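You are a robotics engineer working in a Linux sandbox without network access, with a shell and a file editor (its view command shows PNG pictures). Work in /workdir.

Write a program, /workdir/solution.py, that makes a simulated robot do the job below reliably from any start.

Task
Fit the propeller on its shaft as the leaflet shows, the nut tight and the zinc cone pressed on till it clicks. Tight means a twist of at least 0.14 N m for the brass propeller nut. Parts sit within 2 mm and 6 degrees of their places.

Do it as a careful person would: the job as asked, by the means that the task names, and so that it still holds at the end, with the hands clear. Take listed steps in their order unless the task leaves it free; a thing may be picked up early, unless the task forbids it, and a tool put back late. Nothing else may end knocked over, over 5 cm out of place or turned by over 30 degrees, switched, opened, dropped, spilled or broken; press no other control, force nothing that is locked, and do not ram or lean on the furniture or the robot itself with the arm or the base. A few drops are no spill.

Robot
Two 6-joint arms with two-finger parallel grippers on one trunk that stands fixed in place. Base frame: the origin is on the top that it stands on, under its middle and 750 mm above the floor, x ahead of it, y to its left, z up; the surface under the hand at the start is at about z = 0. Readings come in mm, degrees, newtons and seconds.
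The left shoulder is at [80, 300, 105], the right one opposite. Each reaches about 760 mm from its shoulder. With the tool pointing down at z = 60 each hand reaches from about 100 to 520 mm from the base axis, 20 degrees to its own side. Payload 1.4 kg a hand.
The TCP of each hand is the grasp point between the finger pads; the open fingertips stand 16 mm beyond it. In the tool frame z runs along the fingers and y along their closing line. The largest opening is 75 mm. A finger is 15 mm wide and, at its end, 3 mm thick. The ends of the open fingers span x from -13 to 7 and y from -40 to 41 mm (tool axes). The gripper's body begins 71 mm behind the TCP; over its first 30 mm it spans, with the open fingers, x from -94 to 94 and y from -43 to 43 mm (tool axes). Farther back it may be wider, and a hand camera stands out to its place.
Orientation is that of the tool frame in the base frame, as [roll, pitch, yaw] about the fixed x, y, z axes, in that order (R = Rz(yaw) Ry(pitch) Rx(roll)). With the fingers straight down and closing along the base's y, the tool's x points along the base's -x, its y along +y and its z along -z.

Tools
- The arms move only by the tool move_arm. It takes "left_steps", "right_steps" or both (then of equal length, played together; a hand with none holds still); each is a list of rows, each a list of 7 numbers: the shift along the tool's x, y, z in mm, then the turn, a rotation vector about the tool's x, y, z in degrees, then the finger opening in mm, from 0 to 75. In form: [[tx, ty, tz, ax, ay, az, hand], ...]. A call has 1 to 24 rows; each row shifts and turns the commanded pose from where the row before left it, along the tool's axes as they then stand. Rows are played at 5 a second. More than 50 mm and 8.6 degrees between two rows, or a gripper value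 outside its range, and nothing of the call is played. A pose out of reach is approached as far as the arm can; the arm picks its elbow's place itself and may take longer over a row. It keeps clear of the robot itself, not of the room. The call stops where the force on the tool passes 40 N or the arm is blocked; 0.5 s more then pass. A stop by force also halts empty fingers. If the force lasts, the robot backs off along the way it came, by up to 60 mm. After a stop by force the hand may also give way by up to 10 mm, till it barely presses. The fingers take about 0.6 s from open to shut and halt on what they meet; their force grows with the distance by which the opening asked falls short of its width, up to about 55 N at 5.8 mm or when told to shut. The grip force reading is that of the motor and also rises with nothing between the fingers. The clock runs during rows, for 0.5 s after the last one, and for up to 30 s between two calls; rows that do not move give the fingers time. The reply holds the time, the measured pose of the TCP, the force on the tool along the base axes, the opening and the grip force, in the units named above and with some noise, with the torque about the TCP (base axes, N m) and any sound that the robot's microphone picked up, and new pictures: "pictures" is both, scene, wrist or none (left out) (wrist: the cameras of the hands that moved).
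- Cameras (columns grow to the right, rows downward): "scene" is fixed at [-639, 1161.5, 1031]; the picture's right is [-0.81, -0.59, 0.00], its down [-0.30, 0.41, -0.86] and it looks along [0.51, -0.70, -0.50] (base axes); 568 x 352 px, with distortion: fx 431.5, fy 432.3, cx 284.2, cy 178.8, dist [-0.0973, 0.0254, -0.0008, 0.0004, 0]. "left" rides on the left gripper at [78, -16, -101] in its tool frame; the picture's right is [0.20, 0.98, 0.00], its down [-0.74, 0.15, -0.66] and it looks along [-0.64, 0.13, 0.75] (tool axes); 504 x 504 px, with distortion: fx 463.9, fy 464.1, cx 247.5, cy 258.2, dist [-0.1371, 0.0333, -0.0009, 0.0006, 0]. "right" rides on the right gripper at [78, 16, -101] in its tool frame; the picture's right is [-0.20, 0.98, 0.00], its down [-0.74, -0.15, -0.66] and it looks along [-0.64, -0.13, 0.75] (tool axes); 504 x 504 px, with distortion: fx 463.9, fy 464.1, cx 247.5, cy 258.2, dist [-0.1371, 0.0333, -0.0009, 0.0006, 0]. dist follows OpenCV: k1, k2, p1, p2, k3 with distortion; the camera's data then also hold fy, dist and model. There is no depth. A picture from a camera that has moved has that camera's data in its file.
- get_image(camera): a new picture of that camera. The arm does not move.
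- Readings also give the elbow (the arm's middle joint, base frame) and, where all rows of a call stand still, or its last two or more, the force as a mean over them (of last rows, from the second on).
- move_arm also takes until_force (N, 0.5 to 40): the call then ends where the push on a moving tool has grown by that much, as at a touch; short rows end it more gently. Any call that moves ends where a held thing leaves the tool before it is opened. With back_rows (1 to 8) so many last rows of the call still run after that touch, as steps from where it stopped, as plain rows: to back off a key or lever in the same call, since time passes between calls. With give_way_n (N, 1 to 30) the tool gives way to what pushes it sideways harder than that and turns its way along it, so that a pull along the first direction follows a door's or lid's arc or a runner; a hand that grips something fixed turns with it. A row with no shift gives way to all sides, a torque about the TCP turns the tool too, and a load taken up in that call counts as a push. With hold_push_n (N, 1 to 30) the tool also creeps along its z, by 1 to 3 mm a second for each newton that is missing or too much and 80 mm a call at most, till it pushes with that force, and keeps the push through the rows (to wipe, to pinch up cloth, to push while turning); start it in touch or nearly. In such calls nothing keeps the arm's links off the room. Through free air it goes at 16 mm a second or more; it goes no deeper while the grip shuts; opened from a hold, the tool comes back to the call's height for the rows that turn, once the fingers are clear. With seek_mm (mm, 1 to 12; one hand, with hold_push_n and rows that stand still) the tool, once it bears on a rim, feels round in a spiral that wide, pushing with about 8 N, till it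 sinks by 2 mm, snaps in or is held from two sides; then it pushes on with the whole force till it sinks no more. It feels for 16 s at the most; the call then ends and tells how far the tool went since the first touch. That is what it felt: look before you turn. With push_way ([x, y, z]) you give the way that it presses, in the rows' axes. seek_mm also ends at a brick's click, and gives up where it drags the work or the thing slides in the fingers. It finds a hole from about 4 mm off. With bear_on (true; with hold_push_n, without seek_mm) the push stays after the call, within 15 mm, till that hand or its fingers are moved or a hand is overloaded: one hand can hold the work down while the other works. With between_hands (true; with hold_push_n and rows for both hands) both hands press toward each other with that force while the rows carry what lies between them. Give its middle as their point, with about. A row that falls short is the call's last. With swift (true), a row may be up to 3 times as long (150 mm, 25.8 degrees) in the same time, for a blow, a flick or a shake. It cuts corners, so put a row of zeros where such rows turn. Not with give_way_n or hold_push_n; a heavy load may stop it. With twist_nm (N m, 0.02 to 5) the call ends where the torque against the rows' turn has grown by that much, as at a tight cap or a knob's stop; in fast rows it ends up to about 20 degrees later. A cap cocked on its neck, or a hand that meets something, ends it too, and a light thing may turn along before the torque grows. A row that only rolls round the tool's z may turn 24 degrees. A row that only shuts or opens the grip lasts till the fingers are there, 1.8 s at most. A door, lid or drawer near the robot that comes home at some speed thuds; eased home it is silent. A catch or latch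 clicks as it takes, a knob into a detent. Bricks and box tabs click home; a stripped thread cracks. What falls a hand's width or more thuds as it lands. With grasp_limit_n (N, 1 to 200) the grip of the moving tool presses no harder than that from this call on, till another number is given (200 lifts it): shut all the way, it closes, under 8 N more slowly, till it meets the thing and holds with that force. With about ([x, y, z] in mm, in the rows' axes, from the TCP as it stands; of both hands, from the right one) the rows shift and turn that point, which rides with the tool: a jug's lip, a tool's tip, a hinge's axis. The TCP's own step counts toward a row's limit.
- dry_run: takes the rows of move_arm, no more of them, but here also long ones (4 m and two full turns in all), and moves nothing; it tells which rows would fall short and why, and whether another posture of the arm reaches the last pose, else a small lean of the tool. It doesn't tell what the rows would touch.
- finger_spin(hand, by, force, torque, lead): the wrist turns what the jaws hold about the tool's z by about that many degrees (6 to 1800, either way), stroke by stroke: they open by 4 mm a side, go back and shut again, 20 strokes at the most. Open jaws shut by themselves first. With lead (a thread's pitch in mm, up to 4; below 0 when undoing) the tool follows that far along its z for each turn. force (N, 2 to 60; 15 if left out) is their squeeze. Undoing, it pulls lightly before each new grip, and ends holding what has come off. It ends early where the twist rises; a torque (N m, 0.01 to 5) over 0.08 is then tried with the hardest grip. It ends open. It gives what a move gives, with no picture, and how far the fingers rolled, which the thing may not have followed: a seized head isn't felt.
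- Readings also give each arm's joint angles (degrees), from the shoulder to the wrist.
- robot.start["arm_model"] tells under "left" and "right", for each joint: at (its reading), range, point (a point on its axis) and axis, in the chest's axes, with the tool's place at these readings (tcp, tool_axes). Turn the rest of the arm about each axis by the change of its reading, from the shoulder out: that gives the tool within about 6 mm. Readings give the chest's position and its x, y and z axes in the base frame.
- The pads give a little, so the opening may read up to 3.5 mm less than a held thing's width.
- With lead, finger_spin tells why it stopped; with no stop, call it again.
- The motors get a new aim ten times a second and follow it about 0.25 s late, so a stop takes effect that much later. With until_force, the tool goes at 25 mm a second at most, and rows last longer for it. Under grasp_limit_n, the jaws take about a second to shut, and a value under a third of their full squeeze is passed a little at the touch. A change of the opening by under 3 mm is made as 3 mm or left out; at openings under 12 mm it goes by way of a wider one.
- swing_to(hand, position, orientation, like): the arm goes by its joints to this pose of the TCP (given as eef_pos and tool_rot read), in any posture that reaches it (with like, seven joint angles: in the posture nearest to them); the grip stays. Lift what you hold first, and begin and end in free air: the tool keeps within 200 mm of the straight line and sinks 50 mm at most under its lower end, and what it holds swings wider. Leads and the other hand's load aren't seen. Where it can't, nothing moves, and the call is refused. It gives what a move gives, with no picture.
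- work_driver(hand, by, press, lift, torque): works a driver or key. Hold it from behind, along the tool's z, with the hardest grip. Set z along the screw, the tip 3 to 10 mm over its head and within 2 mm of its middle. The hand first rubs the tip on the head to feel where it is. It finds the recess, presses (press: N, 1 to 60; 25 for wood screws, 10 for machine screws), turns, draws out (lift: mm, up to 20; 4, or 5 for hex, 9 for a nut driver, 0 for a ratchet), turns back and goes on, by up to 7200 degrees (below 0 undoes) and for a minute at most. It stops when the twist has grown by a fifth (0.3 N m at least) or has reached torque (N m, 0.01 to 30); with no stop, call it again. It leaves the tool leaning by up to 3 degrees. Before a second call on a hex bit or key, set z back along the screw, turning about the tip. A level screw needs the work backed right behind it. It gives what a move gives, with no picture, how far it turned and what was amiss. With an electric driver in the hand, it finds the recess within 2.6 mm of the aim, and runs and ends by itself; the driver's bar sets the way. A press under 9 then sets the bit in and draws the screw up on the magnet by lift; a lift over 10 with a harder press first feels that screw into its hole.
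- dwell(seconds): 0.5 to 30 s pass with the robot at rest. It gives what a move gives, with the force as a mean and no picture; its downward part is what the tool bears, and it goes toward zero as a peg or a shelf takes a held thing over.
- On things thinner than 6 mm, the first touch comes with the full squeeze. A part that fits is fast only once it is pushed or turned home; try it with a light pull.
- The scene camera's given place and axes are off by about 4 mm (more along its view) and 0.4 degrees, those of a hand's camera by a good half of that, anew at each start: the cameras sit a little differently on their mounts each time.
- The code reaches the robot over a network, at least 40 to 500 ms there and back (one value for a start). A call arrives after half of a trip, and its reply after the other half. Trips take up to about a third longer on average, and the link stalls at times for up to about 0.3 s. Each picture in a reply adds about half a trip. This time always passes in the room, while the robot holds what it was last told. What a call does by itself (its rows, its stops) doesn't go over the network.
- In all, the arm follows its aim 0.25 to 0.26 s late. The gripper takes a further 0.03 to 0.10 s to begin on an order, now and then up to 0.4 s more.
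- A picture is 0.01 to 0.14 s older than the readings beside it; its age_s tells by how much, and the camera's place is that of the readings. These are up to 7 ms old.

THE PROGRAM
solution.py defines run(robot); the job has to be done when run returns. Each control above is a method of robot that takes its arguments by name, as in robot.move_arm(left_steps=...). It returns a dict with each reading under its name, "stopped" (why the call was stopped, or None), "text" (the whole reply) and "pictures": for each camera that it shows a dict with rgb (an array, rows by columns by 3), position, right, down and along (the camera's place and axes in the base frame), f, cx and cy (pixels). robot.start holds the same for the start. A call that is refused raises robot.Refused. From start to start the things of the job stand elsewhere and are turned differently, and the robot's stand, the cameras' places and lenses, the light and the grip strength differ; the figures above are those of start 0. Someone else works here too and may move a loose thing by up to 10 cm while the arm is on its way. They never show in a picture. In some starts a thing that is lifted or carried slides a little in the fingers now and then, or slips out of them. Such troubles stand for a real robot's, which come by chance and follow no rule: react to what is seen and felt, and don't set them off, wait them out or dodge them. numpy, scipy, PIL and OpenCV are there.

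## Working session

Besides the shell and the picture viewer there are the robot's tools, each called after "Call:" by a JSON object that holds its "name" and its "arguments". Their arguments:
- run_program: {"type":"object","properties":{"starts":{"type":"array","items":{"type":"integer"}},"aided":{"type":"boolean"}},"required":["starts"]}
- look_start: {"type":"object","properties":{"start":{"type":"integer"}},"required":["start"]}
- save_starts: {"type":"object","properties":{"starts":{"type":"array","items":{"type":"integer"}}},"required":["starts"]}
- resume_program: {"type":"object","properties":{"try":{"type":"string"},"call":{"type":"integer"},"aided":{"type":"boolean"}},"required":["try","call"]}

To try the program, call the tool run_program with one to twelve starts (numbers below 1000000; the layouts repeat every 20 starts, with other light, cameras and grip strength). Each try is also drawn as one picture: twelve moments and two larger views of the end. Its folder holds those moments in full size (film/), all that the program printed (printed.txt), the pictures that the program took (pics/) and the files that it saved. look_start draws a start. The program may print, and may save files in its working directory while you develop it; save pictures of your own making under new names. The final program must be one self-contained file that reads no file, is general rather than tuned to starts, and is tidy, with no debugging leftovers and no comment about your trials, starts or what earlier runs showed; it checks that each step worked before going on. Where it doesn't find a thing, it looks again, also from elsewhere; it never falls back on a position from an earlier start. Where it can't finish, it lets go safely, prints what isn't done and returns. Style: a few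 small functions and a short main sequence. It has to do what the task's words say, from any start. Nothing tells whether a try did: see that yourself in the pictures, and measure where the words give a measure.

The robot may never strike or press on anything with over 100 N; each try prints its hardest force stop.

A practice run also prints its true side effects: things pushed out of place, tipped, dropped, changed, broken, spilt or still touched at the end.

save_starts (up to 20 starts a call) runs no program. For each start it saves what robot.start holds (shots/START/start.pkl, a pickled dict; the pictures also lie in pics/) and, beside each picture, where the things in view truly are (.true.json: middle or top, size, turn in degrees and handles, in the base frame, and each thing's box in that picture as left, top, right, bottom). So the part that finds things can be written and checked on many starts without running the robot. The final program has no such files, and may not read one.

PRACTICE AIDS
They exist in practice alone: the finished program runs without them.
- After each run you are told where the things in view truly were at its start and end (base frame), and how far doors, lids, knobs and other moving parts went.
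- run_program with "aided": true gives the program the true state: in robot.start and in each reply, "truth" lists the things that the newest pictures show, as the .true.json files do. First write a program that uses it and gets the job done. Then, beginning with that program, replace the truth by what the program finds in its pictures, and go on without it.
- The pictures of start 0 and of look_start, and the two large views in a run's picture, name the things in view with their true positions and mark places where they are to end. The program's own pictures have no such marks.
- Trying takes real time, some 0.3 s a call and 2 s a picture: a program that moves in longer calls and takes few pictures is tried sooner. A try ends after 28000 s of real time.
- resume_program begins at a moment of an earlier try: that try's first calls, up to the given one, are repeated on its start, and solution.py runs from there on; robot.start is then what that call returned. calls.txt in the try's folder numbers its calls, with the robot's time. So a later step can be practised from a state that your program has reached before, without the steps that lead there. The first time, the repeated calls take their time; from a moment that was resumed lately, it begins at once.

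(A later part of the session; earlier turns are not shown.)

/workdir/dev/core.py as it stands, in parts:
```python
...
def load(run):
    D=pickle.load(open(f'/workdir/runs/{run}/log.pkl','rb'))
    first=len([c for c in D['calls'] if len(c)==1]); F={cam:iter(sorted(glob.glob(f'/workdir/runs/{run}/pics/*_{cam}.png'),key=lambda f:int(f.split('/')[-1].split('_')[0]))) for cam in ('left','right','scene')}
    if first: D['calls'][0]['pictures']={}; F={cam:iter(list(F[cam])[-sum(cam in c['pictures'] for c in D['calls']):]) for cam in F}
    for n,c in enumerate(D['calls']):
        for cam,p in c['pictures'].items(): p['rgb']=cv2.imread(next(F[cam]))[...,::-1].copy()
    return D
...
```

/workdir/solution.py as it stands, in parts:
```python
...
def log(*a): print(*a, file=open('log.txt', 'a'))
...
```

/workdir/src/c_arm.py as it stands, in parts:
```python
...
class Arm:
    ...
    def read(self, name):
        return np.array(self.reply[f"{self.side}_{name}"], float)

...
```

```bash
cd /workdir; cp dev/final_066.py solution.py; python3 - <<'E'
L=[l.split() for l in open('/workdir/runs/068_start168/calls.txt') if l[0].isdigit()]
t=[float(l[1]) for l in L]; d=[round(b-a,1) for a,b in zip(t,t[1:])]
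print([(L[i+1][0],x) for i,x in enumerate(d) if 258<i<292])
import pickle,glob
for f in sorted(glob.glob('/workdir/runs/04[458]*/log.pkl')+glob.glob('/workdir/runs/06[14]*/log.pkl')+glob.glob('/workdir/runs/059*/log.pkl')):
    D=pickle.load(open(f,'rb')); S=D['states']
    if len(S)<7: continue
    def z(n):
        o={}
        for c in D['calls'][:n+1]:
            for t in c.get('truth',[]): o[t['name']]=t['centre'][2]
        return [o.get(k) for k in ('white propeller','orange drive sleeve','steel spacer','dark lock washer','brass propeller nut')]
    print(f.split('/')[-2],z(S[5]['n'])[:4],'->',z(S[6]['n']))
E
grep '   stroke ' runs/044_start120/log.txt | cut -c1-130 | head -5; grep '   stroke ' runs/044_start121/log.txt | cut -c1-130 | head -5
python3 - <<'E'
import cv2,numpy as np,glob
ims=[]
for run in ('068_start168','068_start167','068_start169','067_start164'):
    F=sorted([f for f in glob.glob(f'/workdir/runs/{run}/pics/*.png') if 'scene' not in f],key=lambda f:int(f.split('/')[-1].split('_')[0]))
    print(run,[f.split('/')[-1][:-4] for f in F[-18:]])
E
```

```text
[('261', 1.1), ('262', 1.1), ('263', 1.6), ('264', 1.1), ('265', 1.5), ('266', 1.7), ('267', 1.9), ('268', 1.7), ('269', 1.7), ('270', 3.3), ('271', 1.6), ('272', 1.8), ('273', 1.5), ('274', 1.6), ('275', 1.2), ('276', 1.5), ('277', 1.2), ('278', 3.8), ('279', 3.2), ('280', 1.3), ('281', 1.2), ('282', 1.6), ('283', 1.7), ('284', 3.7), ('285', 1.3), ('286', 4.5), ('287', 1.1), ('288', 1.4), ('289', 4.4), ('290', 1.3), ('291', 4.5), ('292', 1.2), ('293', 1.4)]
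044_start120 [87.0, 98.0, 128.0, 133.0] -> [87.0, 98.0, 128.0, 133.0, 141.0]
044_start121 [87.0, 98.0, 128.0, 133.0] -> [87.0, 97.0, 128.0, 133.0, 140.0]
044_start122 [87.0, 98.0, 128.0, 133.0] -> [87.0, 97.0, 128.0, 133.0, 140.0]
044_start123 [87.0, 98.0, 128.0, 133.0] -> [87.0, 97.0, 128.0, 133.0, 140.0]
044_start124 [87.0, 98.0, 128.0, 133.0] -> [87.0, 97.0, 128.0, 133.0, 140.0]
045_start125 [87.0, 98.0, 128.0, 133.0] -> [87.0, 97.0, 128.0, 133.0, 140.0]
045_start126 [87.0, 98.0, 128.0, 133.0] -> [87.0, 97.0, 128.0, 133.0, 140.0]
045_start127 [87.0, 98.0, 128.0, 133.0] -> [87.0, 97.0, 128.0, 133.0, 140.0]
045_start128 [87.0, 98.0, 128.0, 133.0] -> [87.0, 97.0, 128.0, 133.0, 140.0]
045_start129 [87.0, 98.0, 128.0, 133.0] -> [87.0, 97.0, 128.0, 133.0, 140.0]
048_start135 [87.0, 98.0, 128.0, 133.0] -> [87.0, 97.0, 128.0, 133.0, 140.0]
048_start136 [87.0, 98.0, 128.0, 133.0] -> [87.0, 97.0, 128.0, 133.0, 140.0]
048_start137 [87.0, 98.0, 128.0, 133.0] -> [87.0, 97.0, 128.0, 133.0, 140.0]
048_start138 [87.0, 98.0, 128.0, 133.0] -> [87.0, 97.0, 128.0, 133.0, 140.0]
048_start139 [87.0, 98.0, 128.0, 133.0] -> [87.0, 97.0, 128.0, 133.0, 140.0]
059_start12 [87.0, 98.0, 128.0, 133.0] -> [87.0, 97.0, 128.0, 133.0, 140.0]
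059_start17 [87.0, 98.0, 128.0, 133.0] -> [87.0, 97.0, 128.0, 133.0, 140.0]
059_start7 [87.0, 98.0, 128.0, 133.0] -> [87.0, 97.0, 128.0, 133.0, 140.0]
061_start152 [87.0, 98.0, 128.0, 133.0] -> [87.0, 97.0, 128.0, 133.0, 140.0]
061_start154 [87.0, 98.0, 128.0, 133.0] -> [87.0, 97.0, 128.0, 133.0, 140.0]
064_start14 [87.0, 98.0, 128.0, 133.0] -> [87.0, 97.0, 128.0, 133.0, 140.0]
064_start2 [87.0, 98.0, 128.0, 133.0] -> [87.0, 97.0, 128.0, 133.0, 140.0]
   stroke 0 w 24.0 turned 108 False M [-2. 38.  9.] F [0.4 0.2 0.4] true [  0.   0. 145.] tilt 0 yaw -108.0
   stroke 1 w 24.0 turned 120 False M [ 5. -2.  6.] F [-1.9 -0.1  0.1] true [  0.   0. 145.] tilt 0 yaw 132.0
   stroke 2 w 24.0 turned 120 False M [14. 26.  3.] F [ 0.  -0.7  0.8] true [  0.   0. 144.] tilt 0 yaw 13.0
   stroke 3 w 24.0 turned 122 False M [10. -5.  2.] F [-1.4 -1.2 -0.2] true [  0.   0. 144.] tilt 0 yaw -108.0
   stroke 4 w 24.0 turned 120 False M [-24.   3.   0.] F [-1.5  2.4  0.3] true [  0.   0. 143.] tilt 0 yaw 132.0
   stroke 0 w 24.0 turned 90 False M [-3. 10.  4.] F [-1.7 -1.6 -0.2] true [  0.   0. 145.] tilt 0 yaw 90.0
   stroke 1 w 24.0 turned 120 False M [21. 23.  4.] F [ 1.9 -2.4  1.6] true [  0.   0. 145.] tilt 0 yaw -30.0
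   stroke 2 w 24.0 turned 120 False M [-12.  27.   5.] F [-0.1 -0.7 -0.4] true [  0.   0. 144.] tilt 0 yaw -149.0
   stroke 3 w 24.0 turned 120 False M [ 7. 38.  4.] F [ 0.  -1.3 -0.1] true [  0.   0. 144.] tilt 0 yaw 91.0
   stroke 4 w 24.0 turned 120 False M [-5. -5.  0.] F [-1.9  2.7  0.3] true [  0.   0. 143.] tilt 0 yaw -29.0
068_start168 ['345_left', '368_left', '390_left', '413_left', '429_left', '436_left', '441_right', '443_right', '446_right', '448_right', '452_right', '460_right', '463_right', '465_right', '469_right', '472_right', '474_right', '488_right']
068_start167 ['390_right', '402_right', '404_right', '408_left', '431_left', '453_left', '475_left', '497_left', '519_left', '525_left', '531_left', '537_right', '540_right', '542_right', '546_right', '549_right', '551_right', '564_right']
068_start169 ['446_right', '468_right', '490_right', '511_right', '518_right', '524_right', '528_right', '530_right', '533_right', '535_right', '539_right', '548_right', '551_right', '553_right', '557_right', '561_right', '563_right', '575_right']
067_start164 ['287_right', '298_right', '300_right', '305_left', '327_left', '350_left', '373_left', '395_left', '417_left', '423_left', '430_left', '435_right', '438_right', '440_right', '444_right', '447_right', '449_right', '462_right']
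```

```bash
cd /workdir; python3 - <<'E'
import re,glob,numpy as np
for f in sorted(glob.glob('/workdir/runs/04[458]*/log.txt')+glob.glob('/workdir/runs/06[14]*/log.txt')+glob.glob('/workdir/runs/059*/log.txt')):
    R=[re.search(r'turned (-?\d+) (\w+).*true \[ *\S+ +\S+ +(\d+)\.? *\] tilt (\d+) yaw (\S+)',l) for l in open(f) if l.startswith('   stroke ')]
    R=[r for r in R if r]
    if not R: continue
    yaw=np.array([float(r[5]) for r in R]); z=np.array([float(r[3]) for r in R]); flip=int(R[0][4])>90
    turned=np.array([float(r[1]) for r in R]); c=np.cumsum(turned); adv=c*1.75/360
    lo,hi=(z-.5+adv).max(),(z+.5+adv).min()
    print(f.split('/')[-2],'total %.0f'%c[-1],'start z %.2f..%.2f'%(lo,hi),'end z %.2f'%((lo+hi)/2-adv[-1]),'last',turned[-3:], z.astype(int)[-8:])
E
grep -A400 '== nut' runs/044_start120/log.txt | grep -v '  #' | cut -c1-170 | head -34
```

```text
044_start120 total 2166 start z 145.79..145.87 end z 135.30 last [119.  14.   1.] [138 138 137 137 136 135 135 135]
044_start121 total 2421 start z 145.78..145.85 end z 134.05 last [120.  43.   4.] [137 137 136 135 135 134 134 134]
044_start122 total 2422 start z 145.82..145.86 end z 134.07 last [59. 39. 10.] [136 135 135 135 135 134 134 134]
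044_start123 total 2425 start z 145.83..145.91 end z 134.08 last [120.  14.  11.] [137 137 136 135 135 134 134 134]
044_start124 total 2417 start z 145.81..145.89 end z 134.10 last [120.  30.   6.] [137 137 136 135 135 134 134 134]
045_start125 total 2423 start z 145.85..145.85 end z 134.07 last [60. 39.  5.] [136 135 135 135 135 134 134 134]
045_start126 total 2425 start z 145.81..145.85 end z 134.04 last [60. 30. 12.] [136 135 135 135 135 134 134 134]
045_start127 total 2415 start z 145.83..145.91 end z 134.13 last [119.  25.   6.] [137 137 136 135 135 134 134 134]
045_start128 total 2431 start z 145.89..145.96 end z 134.11 last [120.  46.   7.] [137 137 136 136 135 134 134 134]
045_start129 total 2415 start z 145.80..145.84 end z 134.08 last [59. 41.  4.] [136 135 135 135 135 134 134 134]
048_start135 total 2430 start z 145.89..145.91 end z 134.09 last [59. 25.  3.] [136 135 135 135 135 134 134 134]
048_start136 total 2414 start z 145.83..145.91 end z 134.13 last [120.  27.   5.] [137 137 136 135 135 134 134 134]
048_start137 total 2425 start z 145.84..145.88 end z 134.07 last [60. 42. 14.] [136 136 135 135 135 134 134 134]
048_start138 total 2417 start z 145.81..145.88 end z 134.10 last [120.  30.   6.] [137 137 136 135 135 134 134 134]
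048_start139 total 2425 start z 145.84..145.86 end z 134.06 last [59. 37. 10.] [136 135 135 135 135 134 134 134]
059_start12 total 2443 start z 145.97..145.98 end z 134.10 last [60. 32.  5.] [136 135 135 135 135 134 134 134]
059_start17 total 2417 start z 145.84..145.88 end z 134.11 last [59. 42.  7.] [136 136 135 135 135 134 134 134]
059_start7 total 2416 start z 145.85..145.92 end z 134.14 last [119.  25.   6.] [137 137 136 135 135 134 134 134]
061_start152 total 2425 start z 145.87..145.88 end z 134.08 last [60. 21.  6.] [136 135 135 135 135 134 134 134]
061_start154 total 2417 start z 145.81..145.89 end z 134.10 last [119.  17.   4.] [137 137 136 135 135 134 134 134]
064_start14 total 2432 start z 145.90..145.99 end z 134.12 last [119.  65.   4.] [137 137 136 136 135 134 134 134]
064_start2 total 2437 start z 145.91..145.93 end z 134.07 last [60. 57.  2.] [136 136 135 135 135 134 134 134]
== nut
   track nut [ 162.5 -175.5   16.7] tilt 0 score 0.78
   plan nut seat_for 35 cost 2.8 ('pitch 30', array([0., 0., 0.]), array([ 63.5, -34.4, 151. ,  50.3,  24.8,  63.6]))
   track nut [ 161.7 -172.6   16.2] tilt 0 score 0.76
   track nut [ 160.4 -171.9   16.3] tilt 0 score 0.74
   at grasp, miss [ 0.1 -0.4  0.5]
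   in hand nut [ 0.3  0.4 -1.  -0.2  0.2 -0.1] score 0.74
   in hand nut [ 0.  -0.   0.1  0.4  0.2  0.4] score 0.79
   shaft [-2.5 -1.3 -0.6] score 0.49
   aim nut [  3.4   2.1 176.1] yaw 60 true [  3.   3. 176.] tilt 1 yaw -1.0
   in hand nut [-0. -0.  0.  0.  0.  0.] score 0.77
   shaft [-2.2 -1.8 -0.2] score 0.50
   aim nut [ -0.1   0.7 170.8] yaw 60 true [ -1.   2. 170.] tilt 0 yaw -1.0
   over [0, 0] [-0.3  0.1 28.5] true [ -1.   1. 162.] tilt 0 yaw -1.0
   then [-0.8  0.1 -8. ] true [  0.   1. 151.] tilt 1 yaw -1.0
   height 11.7 of 11.0 true [  0.   0. 146.] tilt 0 yaw -1.0
   shaft [ 0.3 -1.2 -1.1] score 0.40
   on shaft nut [-0.2  0.2 11.6  0.  -0.2  0.5] score 0.68 true [  0.   0. 146.] tilt 0 yaw -1.0
   strokes left pitch 30 -107.31893803019236 12.68106196980765
   shaft [-0.8  2.  -0.4] score 0.34
   on shaft nut [-0.2  0.8 12.1 -0.3 -0.4  1. ] score 0.67 true [  0.   0. 146.] tilt 0 yaw -1.0
   stroke 0 w 24.0 turned 108 False M [-2. 38.  9.] F [0.4 0.2 0.4] true [  0.   0. 145.] tilt 0 yaw -108.0
   stroke 1 w 24.0 turned 120 False M [ 5. -2.  6.] F [-1.9 -0.1  0.1] true [  0.   0. 145.] tilt 0 yaw 132.0
   stroke 2 w 24.0 turned 120 False M [14. 26.  3.] F [ 0.  -0.7  0.8] true [  0.   0. 144.] tilt 0 yaw 13.0
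   stroke 3 w 24.0 turned 122 False M [10. -5.  2.] F [-1.4 -1.2 -0.2] true [  0.   0. 144.] tilt 0 yaw -108.0
   shaft [-1.5  0.1 -1. ] score 0.37
   on shaft nut [ 0.9 -0.7 10.2 -0.2  0.   0.2] score 0.65 true [  0.   0. 144.] tilt 0 yaw -109.0
   stroke 4 w 24.0 turned 120 False M [-24.   3.   0.] F [-1.5  2.4  0.3] true [  0.   0. 143.] tilt 0 yaw 132.0
   stroke 5 w 24.0 turned 120 False M [-20.  -5.   4.] F [-2.   2.6  0. ] true [  0.   0. 142.] tilt 0 yaw 13.0
   stroke 6 w 24.0 turned 120 False M [-25.  -4.   5.] F [-1.8  2.2  1.2] true [  0.   0. 142.] tilt 0 yaw -108.0
   stroke 7 w 24.0 turned 121 False M [ -8. -22.   7.] F [-2.8  2.6  0.1] true [  0.   0. 141.] tilt 0 yaw 132.0
   shaft [-1.4  0.1 -0.9] score 0.36
   on shaft nut [ 0.8 -0.9  7.8 -0.4  0.9  0.9] score 0.59 true [  0.   0. 141.] tilt 0 yaw 132.0
   stroke 8 w 24.0 turned 120 False M [4. 2. 6.] F [-0.8  0.3  0.4] true [  0.   0. 141.] tilt 0 yaw 12.0
```

```bash
cd /workdir; python3 - <<'E'
import pickle,cv2,numpy as np
for run in ('044_start120','044_start121'):
    D=pickle.load(open(f'/workdir/runs/{run}/log.pkl','rb')); S=D['states']
    for n in (S[5]['n'],S[6]['n']-30,S[6]['n']):
        o={}
        for c in D['calls'][:n+1]:
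            for t in c.get('truth',[]): o[t['name']]=t
        print(run,n,[(k[:10],o[k]['centre'],o[k]['size'],o[k]['tilt']) for k in ('orange drive sleeve','steel spacer','dark lock washer','brass propeller nut')])
ims=[]
for f in ('068_start168/pics/413_left','068_start168/pics/429_left','068_start168/pics/436_left','067_start164/pics/417_left','067_start164/pics/423_left','067_start164/pics/430_left'):
    im=np.ascontiguousarray(cv2.imread(f'/workdir/runs/{f}.png')[::-1,::-1][170:400,150:380]); im=cv2.resize(im,(480,480),interpolation=cv2.INTER_CUBIC); cv2.putText(im,f[4:],(3,13),0,.45,(0,255,255),1); ims.append(im)
cv2.imwrite('/workdir/pics/m.png',np.vstack([np.hstack(ims[:3]),np.hstack(ims[3:])]))
E
grep -A400 '== nut' runs/044_start120/log.txt | grep -B12 -A22 'stroke 18 ' | cut -c1-230
```

```text
044_start120 178 [('orange dri', [287.0, 51.0, 98.0], [40.0, 40.0, 53.0], 0), ('steel spac', [287.0, 52.0, 128.0], [30.0, 30.0, 8.0], 0), ('dark lock ', [287.0, 52.0, 133.0], [32.0, 32.0, 2.0], 0), ('brass prop', [161.0, -173.0, 15.0], [29.0, 25.0, 12.0], 0)]
044_start120 284 [('orange dri', [287.0, 51.0, 98.0], [40.0, 40.0, 53.0], 0), ('steel spac', [287.0, 52.0, 128.0], [30.0, 30.0, 8.0], 0), ('dark lock ', [287.0, 52.0, 133.0], [32.0, 32.0, 2.0], 0), ('brass prop', [287.0, 51.0, 143.0], [29.0, 25.0, 12.0], 0)]
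044_start120 314 [('orange dri', [287.0, 51.0, 98.0], [40.0, 40.0, 53.0], 0), ('steel spac', [287.0, 52.0, 128.0], [30.0, 30.0, 8.0], 0), ('dark lock ', [287.0, 52.0, 133.0], [32.0, 32.0, 2.0], 0), ('brass prop', [287.0, 51.0, 141.0], [29.0, 25.0, 12.0], 0)]
044_start121 224 [('orange dri', [324.0, 145.0, 98.0], [40.0, 40.0, 53.0], 0), ('steel spac', [324.0, 145.0, 128.0], [30.0, 30.0, 8.0], 0), ('dark lock ', [323.0, 145.0, 133.0], [32.0, 32.0, 2.0], 180), ('brass prop', [179.0, -31.0, 12.0], [29.0, 25.0, 12.0], 35)]
044_start121 346 [('orange dri', [324.0, 145.0, 98.0], [40.0, 40.0, 53.0], 0), ('steel spac', [324.0, 145.0, 128.0], [30.0, 30.0, 8.0], 0), ('dark lock ', [323.0, 145.0, 133.0], [32.0, 32.0, 2.0], 180), ('brass prop', [323.0, 145.0, 142.0], [29.0, 25.0, 12.0], 0)]
044_start121 376 [('orange dri', [324.0, 145.0, 97.0], [40.0, 40.0, 53.0], 0), ('steel spac', [324.0, 145.0, 128.0], [30.0, 30.0, 8.0], 0), ('dark lock ', [323.0, 145.0, 133.0], [32.0, 32.0, 2.0], 180), ('brass prop', [323.0, 145.0, 140.0], [29.0, 25.0, 12.0], 0)]
   stroke 16 w 24.0 turned 120 False M [-16.  -4.   7.] F [-1.5  2.  -0.2] true [  0.   0. 136.] tilt 0 yaw 132.0
  #294 t531.3 l n1 d[0. 0. 0. 0. 0. 0.] w54 {} -> [285.6, 48.5, 159.2] F [0.6, 0.0, 0.7] M [-0.01, -0.03, 0.06] w 54.0 g 0.1  
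  #295 t535.5 l n18 d[  -4.    -3.6    0.8  -58.6   -2.5 -105. ] w54 {} -> [280.4, 41.1, 161.5] F [-1.1, 2.3, -2.2] M [-0.03, -0.03, 0.01] w 54.0 g 0.1  
  #296 t536.3 l n1 d[-1.5 -0.   1.9 -0.6 -0.6 -0.5] w54 {} -> [282.7, 42.0, 159.8] F [-0.4, 1.7, -1.5] M [-0.04, 0.0, -0.02] w 54.0 g 0.0  
  #297 t537.8 l n1 d[0. 0. 0. 0. 0. 0.] w0 {} -> [283.5, 42.1, 160.8] F [-0.1, -2.4, 4.3] M [0.05, 0.07, 0.01] w 24.0 g 55.4  
  #298 t541.9 l n18 d[  3.6   3.2   0.   60.    2.8 105. ] w0 {'twist_nm': 0.4} -> [285.0, 47.8, 158.7] F [-1.3, 2.0, 0.1] M [-0.19, 0.07, 0.19] w 24.0 g 54.7  
   stroke 17 w 24.0 turned 119 False M [-19.   7.  19.] F [-1.3  2.   0.1] true [  0.   0. 135.] tilt 0 yaw 13.0
  #299 t542.9 l n1 d[0. 0. 0. 0. 0. 0.] w54 {} -> [284.5, 47.5, 157.7] F [1.7, 0.0, 0.0] M [0.0, -0.01, 0.05] w 54.0 g 0.1  
  #300 t547.1 l n18 d[  -4.5   -2.3    0.   -58.9   -3.1 -105.4] w54 {} -> [280.7, 39.7, 161.1] F [-1.0, 2.2, -1.8] M [0.0, 0.04, -0.01] w 54.0 g 0.0  
  #301 t547.9 l n1 d[-1.5  1.4  2.1 -0.8 -0.4 -0.3] w54 {} -> [282.7, 41.2, 159.6] F [0.0, 0.8, -0.4] M [-0.01, 0.01, 0.0] w 54.0 g 0.1  
  #302 t549.0 l n1 d[0. 0. 0. 0. 0. 0.] w0 {} -> [283.1, 42.2, 159.2] F [0.1, -0.2, 0.9] M [0.0, -0.01, -0.01] w 24.0 g 55.2  
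  #303 t550.5 l n18 d[  3.1   4.    0.2  60.1   2.4 105.6] w0 {'twist_nm': 0.4} -> [282.8, 43.1, 159.5] F [-0.4, 1.3, 0.2] M [-0.01, -0.08, -0.05] w 24.0 g 55.0 stopped in row 3 (left hand): the torque grew by the amount asked; th
   stroke 18 w 24.0 turned 14 True M [-1. -8. -5.] F [-0.4  1.3  0.2] true [  0.   0. 135.] tilt 0 yaw -1.0
  #304 t551.5 l n1 d[0. 0. 0. 0. 0. 0.] w54 {} -> [282.7, 43.0, 159.5] F [-0.9, 1.4, -0.9] M [0.0, 0.02, 0.03] w 54.0 g 0.1  
  #305 t552.3 l n1 d[-0.1 -1.1 -1.1 -0.3  0.1 -0. ] w54 {} -> [281.9, 41.4, 160.7] F [-0.7, 1.7, -1.2] M [-0.03, -0.05, -0.02] w 54.0 g 0.1  
  #306 t553.1 l n1 d[0. 0. 0. 0. 0. 0.] w54 {'pictures': 'wrist'} -> [281.9, 41.4, 160.7] F [-0.8, 1.7, -0.8] M [-0.05, -0.04, -0.02] w 54.0 g 0.0  
   shaft [-1.8  0.3 -0.8] score 0.32
   on shaft nut [-1.3 -0.8  1.9  0.1 -0.2  1. ] score 0.67 true [  0.   0. 135.] tilt 0 yaw -1.0
  #307 t554.3 l n1 d[ 0.3  0.9  0.1 -0.8  0.1 -1. ] w54 {} -> [281.6, 42.5, 160.9] F [0.1, 1.2, -1.1] M [-0.01, -0.01, -0.03] w 54.0 g 0.1  
  #308 t555.5 l n1 d[0. 0. 0. 0. 0. 0.] w0 {} -> [282.0, 42.3, 161.0] F [0.0, 0.8, 0.0] M [0.0, 0.04, -0.05] w 24.0 g 54.6  
  #309 t556.4 l n16 d[ 4.1  4.4  0.4 53.4  2.2 94.7] w0 {'twist_nm': 0.4} -> [282.1, 42.2, 160.9] F [0.1, 2.7, -0.1] M [-0.15, 0.0, -0.1] w 24.0 g 55.4 stopped in row 3 (left hand): the torque grew by the amount asked; the command
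   stroke 19 w 24.0 turned 1 True M [-15.   0. -10.] F [ 0.1  2.7 -0.1] true [  0.   0. 135.] tilt 0 yaw 0.0
  #310 t557.4 l n1 d[0. 0. 0. 0. 0. 0.] w54 {} -> [282.6, 42.9, 160.7] F [0.6, -2.1, 0.3] M [0.0, 0.02, 0.04] w 54.0 g 0.1  
  #311 t558.2 l n1 d[ 0.9 -0.5 -0.2 -0.1  0.   0.2] w54 {} -> [281.1, 41.7, 160.4] F [-0.5, 0.2, -0.2] M [-0.03, 0.0, 0.01] w 54.0 g 0.0  
  #312 t559.0 l n1 d[0. 0. 0. 0. 0. 0.] w54 {'pictures': 'wrist'} -> [281.1, 41.6, 160.4] F [0.0, 1.0, 0.1] M [-0.03, 0.01, 0.04] w 54.0 g 0.0  
   shaft [-2.1  0.3 -0.6] score 0.31
   on shaft nut [-1.1 -0.7  1.6 -0.1 -0.4  1.1] score 0.67 true [  0.   0. 135.] tilt 0 yaw 0.0
  #313 t560.1 l n1 d[0. 0. 0. 0. 0. 0.] w54 {} -> [281.1, 41.6, 160.4] F [0.1, 0.0, -0.9] M [-0.03, -0.02, -0.03] w 54.0 g 0.1  
  #314 t561.3 l n3 d[-21.1  -1.6 -34.8  -0.   -0.   -0. ] w54 {} -> [281.2, 42.1, 201.2] F [-1.0, 1.8, -1.2] M [-0.01, 0.02, 0.01] w 54.0 g 0.1  
== cone
  #315 t563.9 l n10 d[ 18.  328.6  11.4 -10.6  14.8 -17.1] w54 {} -> [218.7, 354.3, 196.8] F [1.4, -0.8, 1.5] M [0.0, -0.01, 0.05] w 54.0 g 0.1  
  #316 t565.5 r n5 d[-92.9  53.7  88.7  -1.2  15.9 -10.3] w75 {} -> [317.0, -332.2, 119.6] F [-2.0, 0.4, -1.6] M [0.0, -0.05, -0.03] w 75.0 g 0.1  
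  #317 t566.3 r n1 d[0. 0. 0. 0. 0. 0.] w75 {'pictures': 'wrist'} -> [318.5, -332.3, 119.2] F [-1.6, 0.5, -1.2] M [-0.02, 0.0, 0.01] w 75.0 g 0.1  
   track cone [ 374.2 -351.3   18. ] tilt 24 score 0.57
  #318 t568.9 r n9 d[-0.5 61.2  9.7  4.5 -8.4 60.2] w75 {} -> [356.7, -286.5, 108.4] F [2.0, 0.3, 0.3] M [-0.03, -0.01, -0.01] w 75.0 g 0.0  
```

View /workdir/pics/m.png

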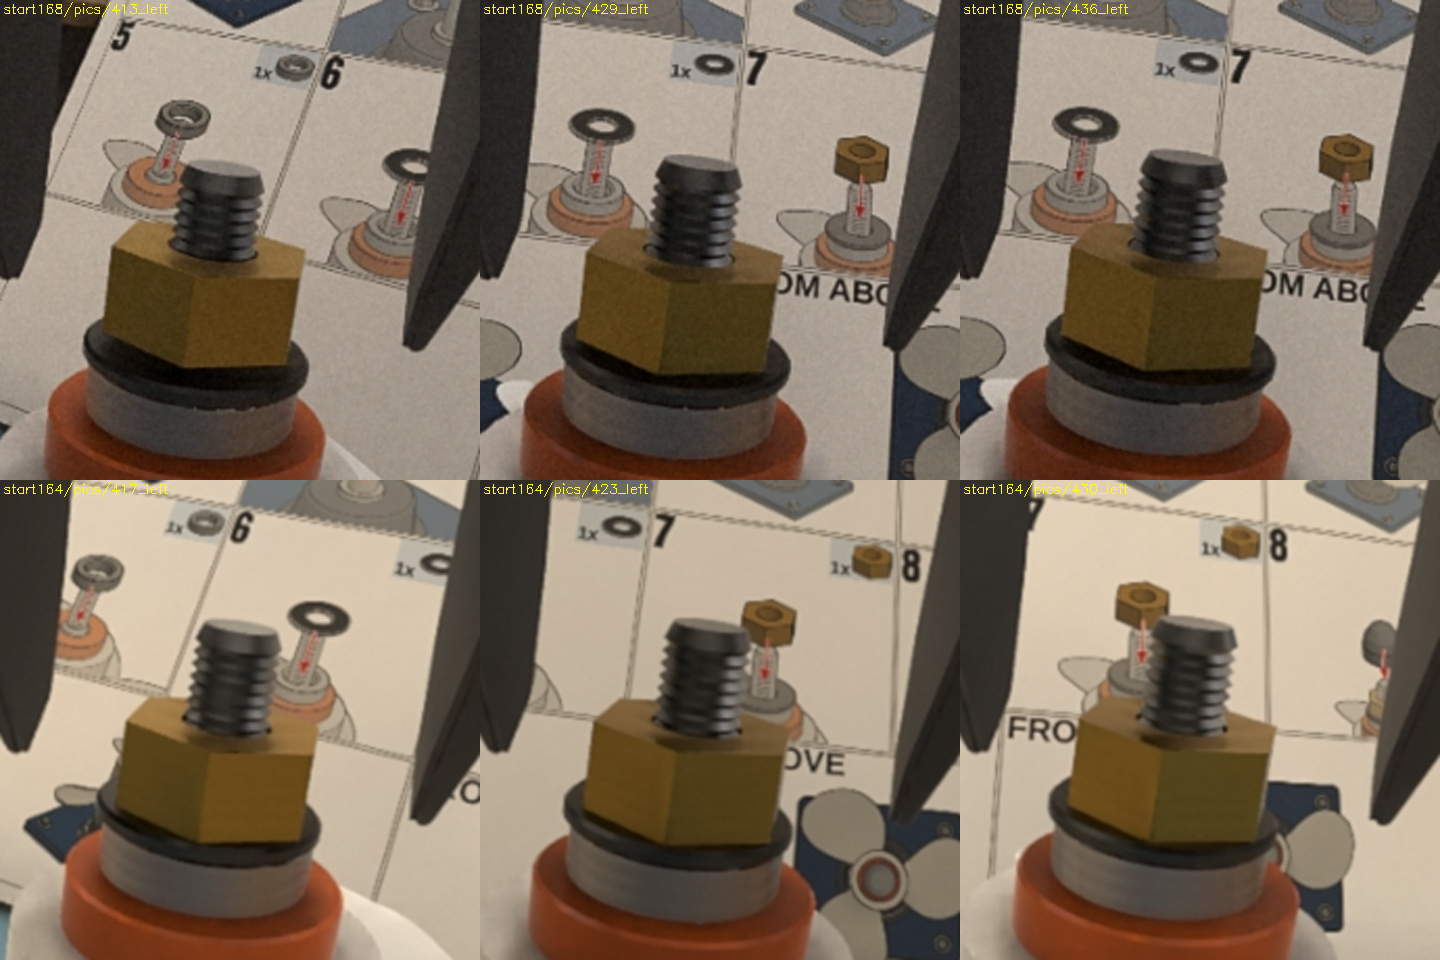

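```bash
cd /workdir; python3 - <<'E'
import re,glob,numpy as np,pickle
for f in sorted(glob.glob('/workdir/runs/04[458]*/log.txt')+glob.glob('/workdir/runs/06[14]*/log.txt')+glob.glob('/workdir/runs/059*/log.txt')):
    L=open(f).read().split('\n')
    R=[re.search(r'turned (-?\d+) (\w+) M \[ *(\S+) +(\S+) +(\S+) *\].*true \[ *\S+ +\S+ +(\d+)\.? *\] tilt (\d+) yaw (\S+)',l) for l in L if l.startswith('   stroke ')]
    R=[r for r in R if r]
    if not R: continue
    D=pickle.load(open(f.replace('log.txt','log.pkl'),'rb')); sy=[t['yaw'] for c in D['calls'] for t in c.get('truth',[]) if 'shaft stand' in t['name']][0]
    first=[l for l in L if l.startswith('   on shaft nut')][-1]
    y0=float(R[0][8])+float(R[0][1])
    print(f.split('/')[-2],'start rel %4.0f end rel %4.0f'%((y0-sy)%360,(float(R[-1][8])-sy)%360),'Mz',[int(float(r[5])) for r in R[-9:]],[int(r[1]) for r in R[-3:]])
E
```

```text
044_start120 start rel  179 end rel  179 Mz [3, 8, 3, 5, 7, 7, 19, -5, -10] [119, 14, 1]
044_start121 start rel  173 end rel  278 Mz [5, 4, 5, 6, 3, 3, 17, -12, -16] [120, 43, 4]
044_start122 start rel   54 end rel  159 Mz [5, 4, 5, 5, 5, 7, 16, -13, -4] [59, 39, 10]
044_start123 start rel  157 end rel  257 Mz [8, 6, 6, 4, 5, 6, 19, -4, -10] [120, 14, 11]
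044_start124 start rel   79 end rel  187 Mz [2, 6, 3, 6, 10, 5, 16, -6, -16] [120, 30, 6]
045_start125 start rel  131 end rel  242 Mz [8, 7, 9, 9, 3, 6, 9, -13, -10] [60, 39, 5]
045_start126 start rel  318 end rel   58 Mz [5, 8, 2, 9, 6, 6, 26, -12, -6] [60, 30, 12]
045_start127 start rel  261 end rel    9 Mz [4, 9, 10, 4, 4, 5, 18, 3, -18] [119, 25, 6]
045_start128 start rel  182 end rel  276 Mz [7, -1, 5, 7, 5, 7, 20, 0, -17] [120, 46, 7]
045_start129 start rel   20 end rel  130 Mz [5, 0, 5, 6, 7, 4, 16, 1, -14] [59, 41, 4]
048_start135 start rel  247 end rel  350 Mz [3, 2, 5, 6, 9, 5, 20, -9, -18] [59, 25, 3]
048_start136 start rel   68 end rel  176 Mz [2, 4, 5, 5, 4, 3, 15, -5, -25] [120, 27, 5]
048_start137 start rel   91 end rel  193 Mz [6, 5, 5, 5, 5, 7, 20, -6, -9] [60, 42, 14]
048_start138 start rel  266 end rel   14 Mz [5, 7, 1, 7, 4, 4, 12, -10, -20] [120, 30, 6]
048_start139 start rel  230 end rel  335 Mz [6, 4, 0, 4, 10, 5, 13, -10, -11] [59, 37, 10]
059_start12 start rel  101 end rel  192 Mz [3, 4, 3, 2, 6, 4, 29, -6, -11] [60, 32, 5]
059_start17 start rel   31 end rel  140 Mz [2, 3, 8, 6, 7, 7, 15, -10, -14] [59, 42, 7]
059_start7 start rel  321 end rel   69 Mz [6, 6, -1, 3, 8, 8, 17, -6, -17] [119, 25, 6]
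061_start152 start rel  213 end rel  323 Mz [3, 5, 7, 6, 8, 10, 19, -6, -21] [60, 21, 6]
061_start154 start rel  245 end rel  351 Mz [1, 5, 8, 4, 7, 3, 19, -6, -15] [119, 17, 4]
064_start14 start rel   93 end rel  183 Mz [6, 8, 6, 1, 6, 7, 7, -12, -16] [119, 65, 4]
064_start2 start rel   54 end rel  148 Mz [5, 8, 5, 8, 2, 3, 20, -7, -3] [60, 57, 2]
```

```bash
cd /workdir && cmp solution.py dev/final_066.py && echo same && wc -l solution.py && ls
```

```text
same
1675 solution.py
__pycache__
build.sh
dev
final.sh
pics
runs
shots
solution.py
src
start0
```

Call:
{"name": "run_program", "arguments": {"starts": [170,171,172,173,174], "aided": false}}

```text
start 170: the program ran to its end; ended at 865 s after 555 calls; force stops 0; side effects: none; picture: runs/070_start170/film.png
truly, at the start (base frame, mm): propeller shaft stand middle [211.0, -61.0, 80.0], turned 7.0 degrees; brass thrust washer middle [336.0, -188.0, 14.0], turned -177.0 degrees; white propeller middle [319.0, 216.0, 37.0], turned -90.0 degrees; orange drive sleeve middle [467.0, -229.0, 25.0], turned 162.0 degrees; steel spacer middle [399.0, -388.0, 13.0], turned 25.0 degrees; dark lock washer middle [285.0, -205.0, 18.0], turned -90.0 degrees; brass propeller nut middle [429.0, -315.0, 15.0], turned 130.0 degrees; zinc nose cone middle [214.0, -221.0, 25.0], turned 93.0 degrees; hardware board middle [315.0, -275.0, 11.0], turned -90.0 degrees; propeller board middle [315.0, 225.0, 11.0], turned -90.0 degrees; propeller leaflet middle [585.0, -25.0, 133.0], turned -90.0 degrees; used spark plug middle [260.0, -695.0, 45.0], turned -180.0 degrees; used spark plug middle [224.0, -695.0, 45.0], turned -180.0 degrees
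truly, at the end (base frame, mm): propeller shaft stand middle [211.0, -61.0, 80.0], turned 7.0 degrees; white propeller middle [221.0, -66.0, 87.0], turned 8.0 degrees; orange drive sleeve middle [212.0, -61.0, 97.0], turned -172.0 degrees; steel spacer middle [211.0, -61.0, 128.0], turned 97.0 degrees; dark lock washer middle [211.0, -61.0, 133.0], turned -62.0 degrees; brass propeller nut middle [211.0, -61.0, 140.0], turned -76.0 degrees; zinc nose cone middle [211.0, -61.0, 164.0], turned 74.0 degrees; hardware board middle [315.0, -275.0, 11.0], turned -90.0 degrees; propeller board middle [315.0, 225.0, 11.0], turned -90.0 degrees; used spark plug middle [224.0, -695.0, 45.0], turned -180.0 degrees; used spark plug middle [260.0, -695.0, 45.0], turned -180.0 degrees; spark plug block middle [224.0, -695.0, 15.0], turned -180.0 degrees
truly, parts that move: plug tester hood turns from 0 (shut) to 100 (open) degrees: -0 at the start, -0 to -0 on the way, -0 at the end

start 171: the program ran to its end; ended at 702 s after 395 calls; force stops 0; side effects: none; picture: runs/070_start171/film.png
truly, at the start (base frame, mm): propeller shaft stand middle [294.0, 51.0, 80.0], turned -8.0 degrees; brass thrust washer middle [412.0, -94.0, 12.0], turned 80.0 degrees; white propeller middle [318.0, 273.0, 37.0], turned -89.0 degrees; orange drive sleeve middle [346.0, -271.0, 36.0], turned 113.0 degrees; steel spacer middle [428.0, -162.0, 13.0], turned -29.0 degrees; dark lock washer middle [289.0, -149.0, 18.0], turned -89.0 degrees; brass propeller nut middle [424.0, -316.0, 15.0], turned 53.0 degrees; zinc nose cone middle [416.0, -256.0, 25.0], turned -99.0 degrees; propeller board middle [314.0, 281.0, 11.0], turned -89.0 degrees; hardware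 board middle [319.0, -219.0, 11.0], turned -89.0 degrees; propeller leaflet middle [579.0, -67.0, 133.0], turned -92.0 degrees; used spark plug middle [260.0, -645.0, 45.0], turned -180.0 degrees; used spark plug middle [224.0, -645.0, 45.0], turned -180.0 degrees; spark plug block middle [224.0, -645.0, 15.0], turned -180.0 degrees
truly, at the end (base frame, mm): propeller shaft stand middle [294.0, 51.0, 80.0], turned -8.0 degrees; white propeller middle [302.0, 44.0, 87.0], turned -8.0 degrees; orange drive sleeve middle [294.0, 51.0, 97.0], turned 170.0 degrees; steel spacer middle [294.0, 51.0, 128.0], turned 6.0 degrees; dark lock washer middle [295.0, 51.0, 133.0], turned -73.0 degrees; brass propeller nut middle [294.0, 51.0, 140.0], turned -135.0 degrees; zinc nose cone middle [294.0, 51.0, 164.0], turned -53.0 degrees; propeller board middle [314.0, 281.0, 11.0], turned -89.0 degrees; hardware board middle [319.0, -218.0, 11.0], turned -89.0 degrees; used spark plug middle [224.0, -645.0, 45.0], turned -180.0 degrees; used spark plug middle [260.0, -645.0, 45.0], turned -180.0 degrees; spark plug block middle [224.0, -645.0, 15.0], turned -180.0 degrees
truly, parts that move: plug tester hood turns from 0 (shut) to 100 (open) degrees: -0 at the start, -0 to -0 on the way, -0 at the end

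start 172: the program ran to its end; ended at 1014 s after 553 calls; force stops 0; side effects: none; picture: runs/070_start172/film.png
truly, at the start (base frame, mm): propeller shaft stand middle [172.0, 58.0, 80.0], turned 101.0 degrees; brass thrust washer middle [377.0, -83.0, 14.0], turned -147.0 degrees; white propeller middle [340.0, 273.0, 37.0], turned -180.0 degrees; orange drive sleeve middle [365.0, -146.0, 36.0], turned -171.0 degrees; steel spacer middle [284.0, -299.0, 11.0], turned -36.0 degrees; dark lock washer middle [235.0, -105.0, 18.0], turned -90.0 degrees; brass propeller nut middle [169.0, -137.0, 15.0], turned -100.0 degrees; zinc nose cone middle [390.0, -288.0, 25.0], turned 90.0 degrees; propeller board middle [265.0, 325.0, 11.0], turned -90.0 degrees; hardware board middle [265.0, -175.0, 11.0], turned -90.0 degrees; propeller leaflet middle [535.0, 89.0, 133.0], turned -90.0 degrees; used spark plug middle [210.0, -595.0, 45.0], turned -180.0 degrees; used spark plug middle [174.0, -595.0, 45.0], turned -180.0 degrees; spark plug block middle [174.0, -595.0, 15.0], turned -180.0 degrees; plug tester hood middle [418.0, -700.0, 127.0], turned to -0.0 degrees (shut 0.0, open 100.0); spark plug tester middle [395.0, -700.0, 68.0], turned -90.0 degrees
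truly, at the end (base frame, mm): propeller shaft stand middle [172.0, 58.0, 80.0], turned 101.0 degrees; white propeller middle [178.0, 68.0, 87.0], turned 100.0 degrees; orange drive sleeve middle [173.0, 58.0, 97.0], turned -170.0 degrees; steel spacer middle [173.0, 58.0, 128.0], turned 85.0 degrees; dark lock washer middle [173.0, 58.0, 133.0], turned -71.0 degrees; brass propeller nut middle [172.0, 58.0, 140.0], turned 62.0 degrees; zinc nose cone middle [172.0, 58.0, 164.0], turned 171.0 degrees; propeller board middle [265.0, 325.0, 11.0], turned -90.0 degrees; hardware board middle [265.0, -175.0, 11.0], turned -90.0 degrees; used spark plug middle [210.0, -595.0, 45.0], turned -180.0 degrees; used spark plug middle [174.0, -595.0, 45.0], turned -180.0 degrees; spark plug block middle [174.0, -595.0, 15.0], turned -180.0 degrees; plug tester hood middle [418.0, -700.0, 127.0], turned to -0.0 degrees (shut 0.0, open 100.0); spark plug tester middle [395.0, -700.0, 68.0], turned -90.0 degrees; propeller leaflet middle [535.0, 89.0, 133.0], turned -90.0 degrees
truly, parts that move: plug tester hood turns from 0 (shut) to 100 (open) degrees: -0 at the start, -0 to -0 on the way, -0 at the end; spark plug tester test key slides from 0 (shut) to 2 (open) mm: -0 at the start, -0 to -0 on the way, -0 at the end
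propeller: stopped in row 5 (left hand): the held thing left the tool; the commanded pose is now the measured one
sleeve: stopped in row 5 (right hand): the held thing left the tool; the commanded pose is now the measured one
cone: stopped in row 8 (right hand): the held thing left the tool; the commanded pose is now the measured one

start 173: the program ran to its end; ended at 790 s after 451 calls; force stops 0; side effects: none; picture: runs/070_start173/film.png
truly, at the start (base frame, mm): propeller shaft stand middle [256.0, 79.0, 80.0], turned 27.0 degrees; brass thrust washer middle [433.0, -131.0, 14.0], turned 150.0 degrees; white propeller middle [319.0, 316.0, 37.0], turned -90.0 degrees; orange drive sleeve middle [434.0, -20.0, 16.0], turned 95.0 degrees; steel spacer middle [424.0, -294.0, 13.0], turned 107.0 degrees; dark lock washer middle [285.0, -105.0, 18.0], turned -90.0 degrees; brass propeller nut middle [176.0, -125.0, 11.0], turned -137.0 degrees; zinc nose cone middle [299.0, -306.0, 21.0], turned -170.0 degrees; propeller board middle [315.0, 325.0, 11.0], turned -90.0 degrees; hardware board middle [315.0, -175.0, 11.0], turned -90.0 degrees; propeller leaflet middle [583.0, 107.0, 133.0], turned -89.0 degrees; spark plug block middle [224.0, -595.0, 15.0], turned -180.0 degrees; plug tester hood middle [468.0, -700.0, 127.0], turned to -0.0 degrees (shut 0.0, open 100.0); spark plug tester middle [445.0, -700.0, 68.0], turned -90.0 degrees
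truly, at the end (base frame, mm): propeller shaft stand middle [256.0, 79.0, 80.0], turned 27.0 degrees; white propeller middle [267.0, 77.0, 87.0], turned 27.0 degrees; orange drive sleeve middle [257.0, 79.0, 97.0], turned 27.0 degrees; steel spacer middle [256.0, 79.0, 128.0], turned 176.0 degrees; dark lock washer middle [257.0, 79.0, 133.0], turned -104.0 degrees; brass propeller nut middle [256.0, 79.0, 140.0], turned -128.0 degrees; zinc nose cone middle [256.0, 79.0, 164.0], turned -57.0 degrees; propeller board middle [314.0, 325.0, 11.0], turned -90.0 degrees; hardware board middle [315.0, -175.0, 11.0], turned -90.0 degrees; used spark plug middle [224.0, -595.0, 45.0], turned -180.0 degrees; used spark plug middle [260.0, -595.0, 45.0], turned -180.0 degrees; spark plug block middle [224.0, -595.0, 15.0], turned -180.0 degrees; spark plug tester test key middle [384.0, -722.0, 50.0], slid to -0.0 (shut 0.0, open 2.0); plug tester hood middle [468.0, -700.0, 127.0], turned to -0.0 degrees (shut 0.0, open 100.0)
truly, parts that move: plug tester hood turns from 0 (shut) to 100 (open) degrees: -0 at the start, -0 to -0 on the way, -0 at the end; spark plug tester test key slides from 0 (shut) to 2 (open) mm: -0 at the start, -0 to -0 on the way, -0 at the end
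lock washer: stopped in row 4 (right hand): the held thing left the tool; the commanded pose is now the measured one

start 174: the program ran to its end; ended at 815 s after 437 calls; force stops 0; side effects: none; picture: runs/070_start174/film.png
truly, at the start (base frame, mm): propeller shaft stand middle [300.0, -37.0, 80.0], turned -83.0 degrees; brass thrust washer middle [349.0, -188.0, 14.0], turned 5.0 degrees; white propeller middle [319.0, 216.0, 37.0], turned -90.0 degrees; orange drive sleeve middle [503.0, -396.0, 16.0], turned 159.0 degrees; steel spacer middle [442.0, -155.0, 10.0], turned -52.0 degrees; dark lock washer middle [285.0, -205.0, 18.0], turned -90.0 degrees; brass propeller nut middle [451.0, -290.0, 12.0], turned 147.0 degrees; zinc nose cone middle [301.0, -391.0, 25.0], turned 149.0 degrees; hardware board middle [315.0, -275.0, 11.0], turned -90.0 degrees; propeller board middle [315.0, 225.0, 11.0], turned -90.0 degrees; propeller leaflet middle [589.0, -28.0, 133.0], turned -90.0 degrees
truly, at the end (base frame, mm): propeller shaft stand middle [300.0, -37.0, 80.0], turned -83.0 degrees; white propeller middle [295.0, -47.0, 87.0], turned -81.0 degrees; orange drive sleeve middle [300.0, -37.0, 97.0], turned -172.0 degrees; dark lock washer middle [301.0, -37.0, 133.0], turned -73.0 degrees; brass propeller nut middle [300.0, -37.0, 140.0], turned -90.0 degrees; zinc nose cone middle [300.0, -37.0, 164.0], turned -147.0 degrees; hardware board middle [315.0, -275.0, 11.0], turned -90.0 degrees; propeller board middle [314.0, 225.0, 11.0], turned -90.0 degrees; used spark plug middle [224.0, -695.0, 45.0], turned -180.0 degrees; used spark plug middle [260.0, -695.0, 45.0], turned -180.0 degrees; spark plug block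 middle [224.0, -695.0, 15.0], turned -180.0 degrees
truly, parts that move: plug tester hood turns from 0 (shut) to 100 (open) degrees: -0 at the start, -0 to -0 on the way, -0 at the end; spark plug tester test key slides from 0 (shut) to 2 (open) mm: -0 at the start, -0 to -0 on the way, -0 at the end
propeller: stopped in row 5 (left hand): the held thing left the tool; the commanded pose is now the measured one
```

```bash
cd /workdir && for s in 170 171 172 173 174; do echo "== $s"; cat runs/070_start$s/printed.txt; ls runs/070_start$s | tr '\n' ' '; echo; done; ls runs/070_start174/film runs/070_start174/pics | tail -40
```

```text
== 170
calls.txt film film.png pics printed.txt solution.py 
== 171
calls.txt film film.png pics printed.txt solution.py 
== 172
propeller: stopped in row 5 (left hand): the held thing left the tool; the commanded pose is now the measured one
sleeve: stopped in row 5 (right hand): the held thing left the tool; the commanded pose is now the measured one
cone: stopped in row 8 (right hand): the held thing left the tool; the commanded pose is now the measured one
calls.txt film film.png pics printed.txt solution.py 
== 173
lock washer: stopped in row 4 (right hand): the held thing left the tool; the commanded pose is now the measured one
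calls.txt film film.png pics printed.txt solution.py 
== 174
propeller: stopped in row 5 (left hand): the held thing left the tool; the commanded pose is now the measured one
calls.txt film film.png pics printed.txt solution.py 
310_right.json
310_right.png
312_right.json
312_right.png
323_right.json
323_right.png
325_right.json
325_right.png
329_right.json
329_right.png
351_right.json
351_right.png
374_right.json
374_right.png
396_right.json
396_right.png
419_right.json
419_right.png
441_right.json
441_right.png
447_right.json
447_right.png
453_right.json
453_right.png
457_right.json
457_right.png
460_right.json
460_right.png
463_right.json
463_right.png
465_right.json
465_right.png
469_right.json
469_right.png
472_right.json
472_right.png
474_right.json
474_right.png
486_right.json
486_right.png
```

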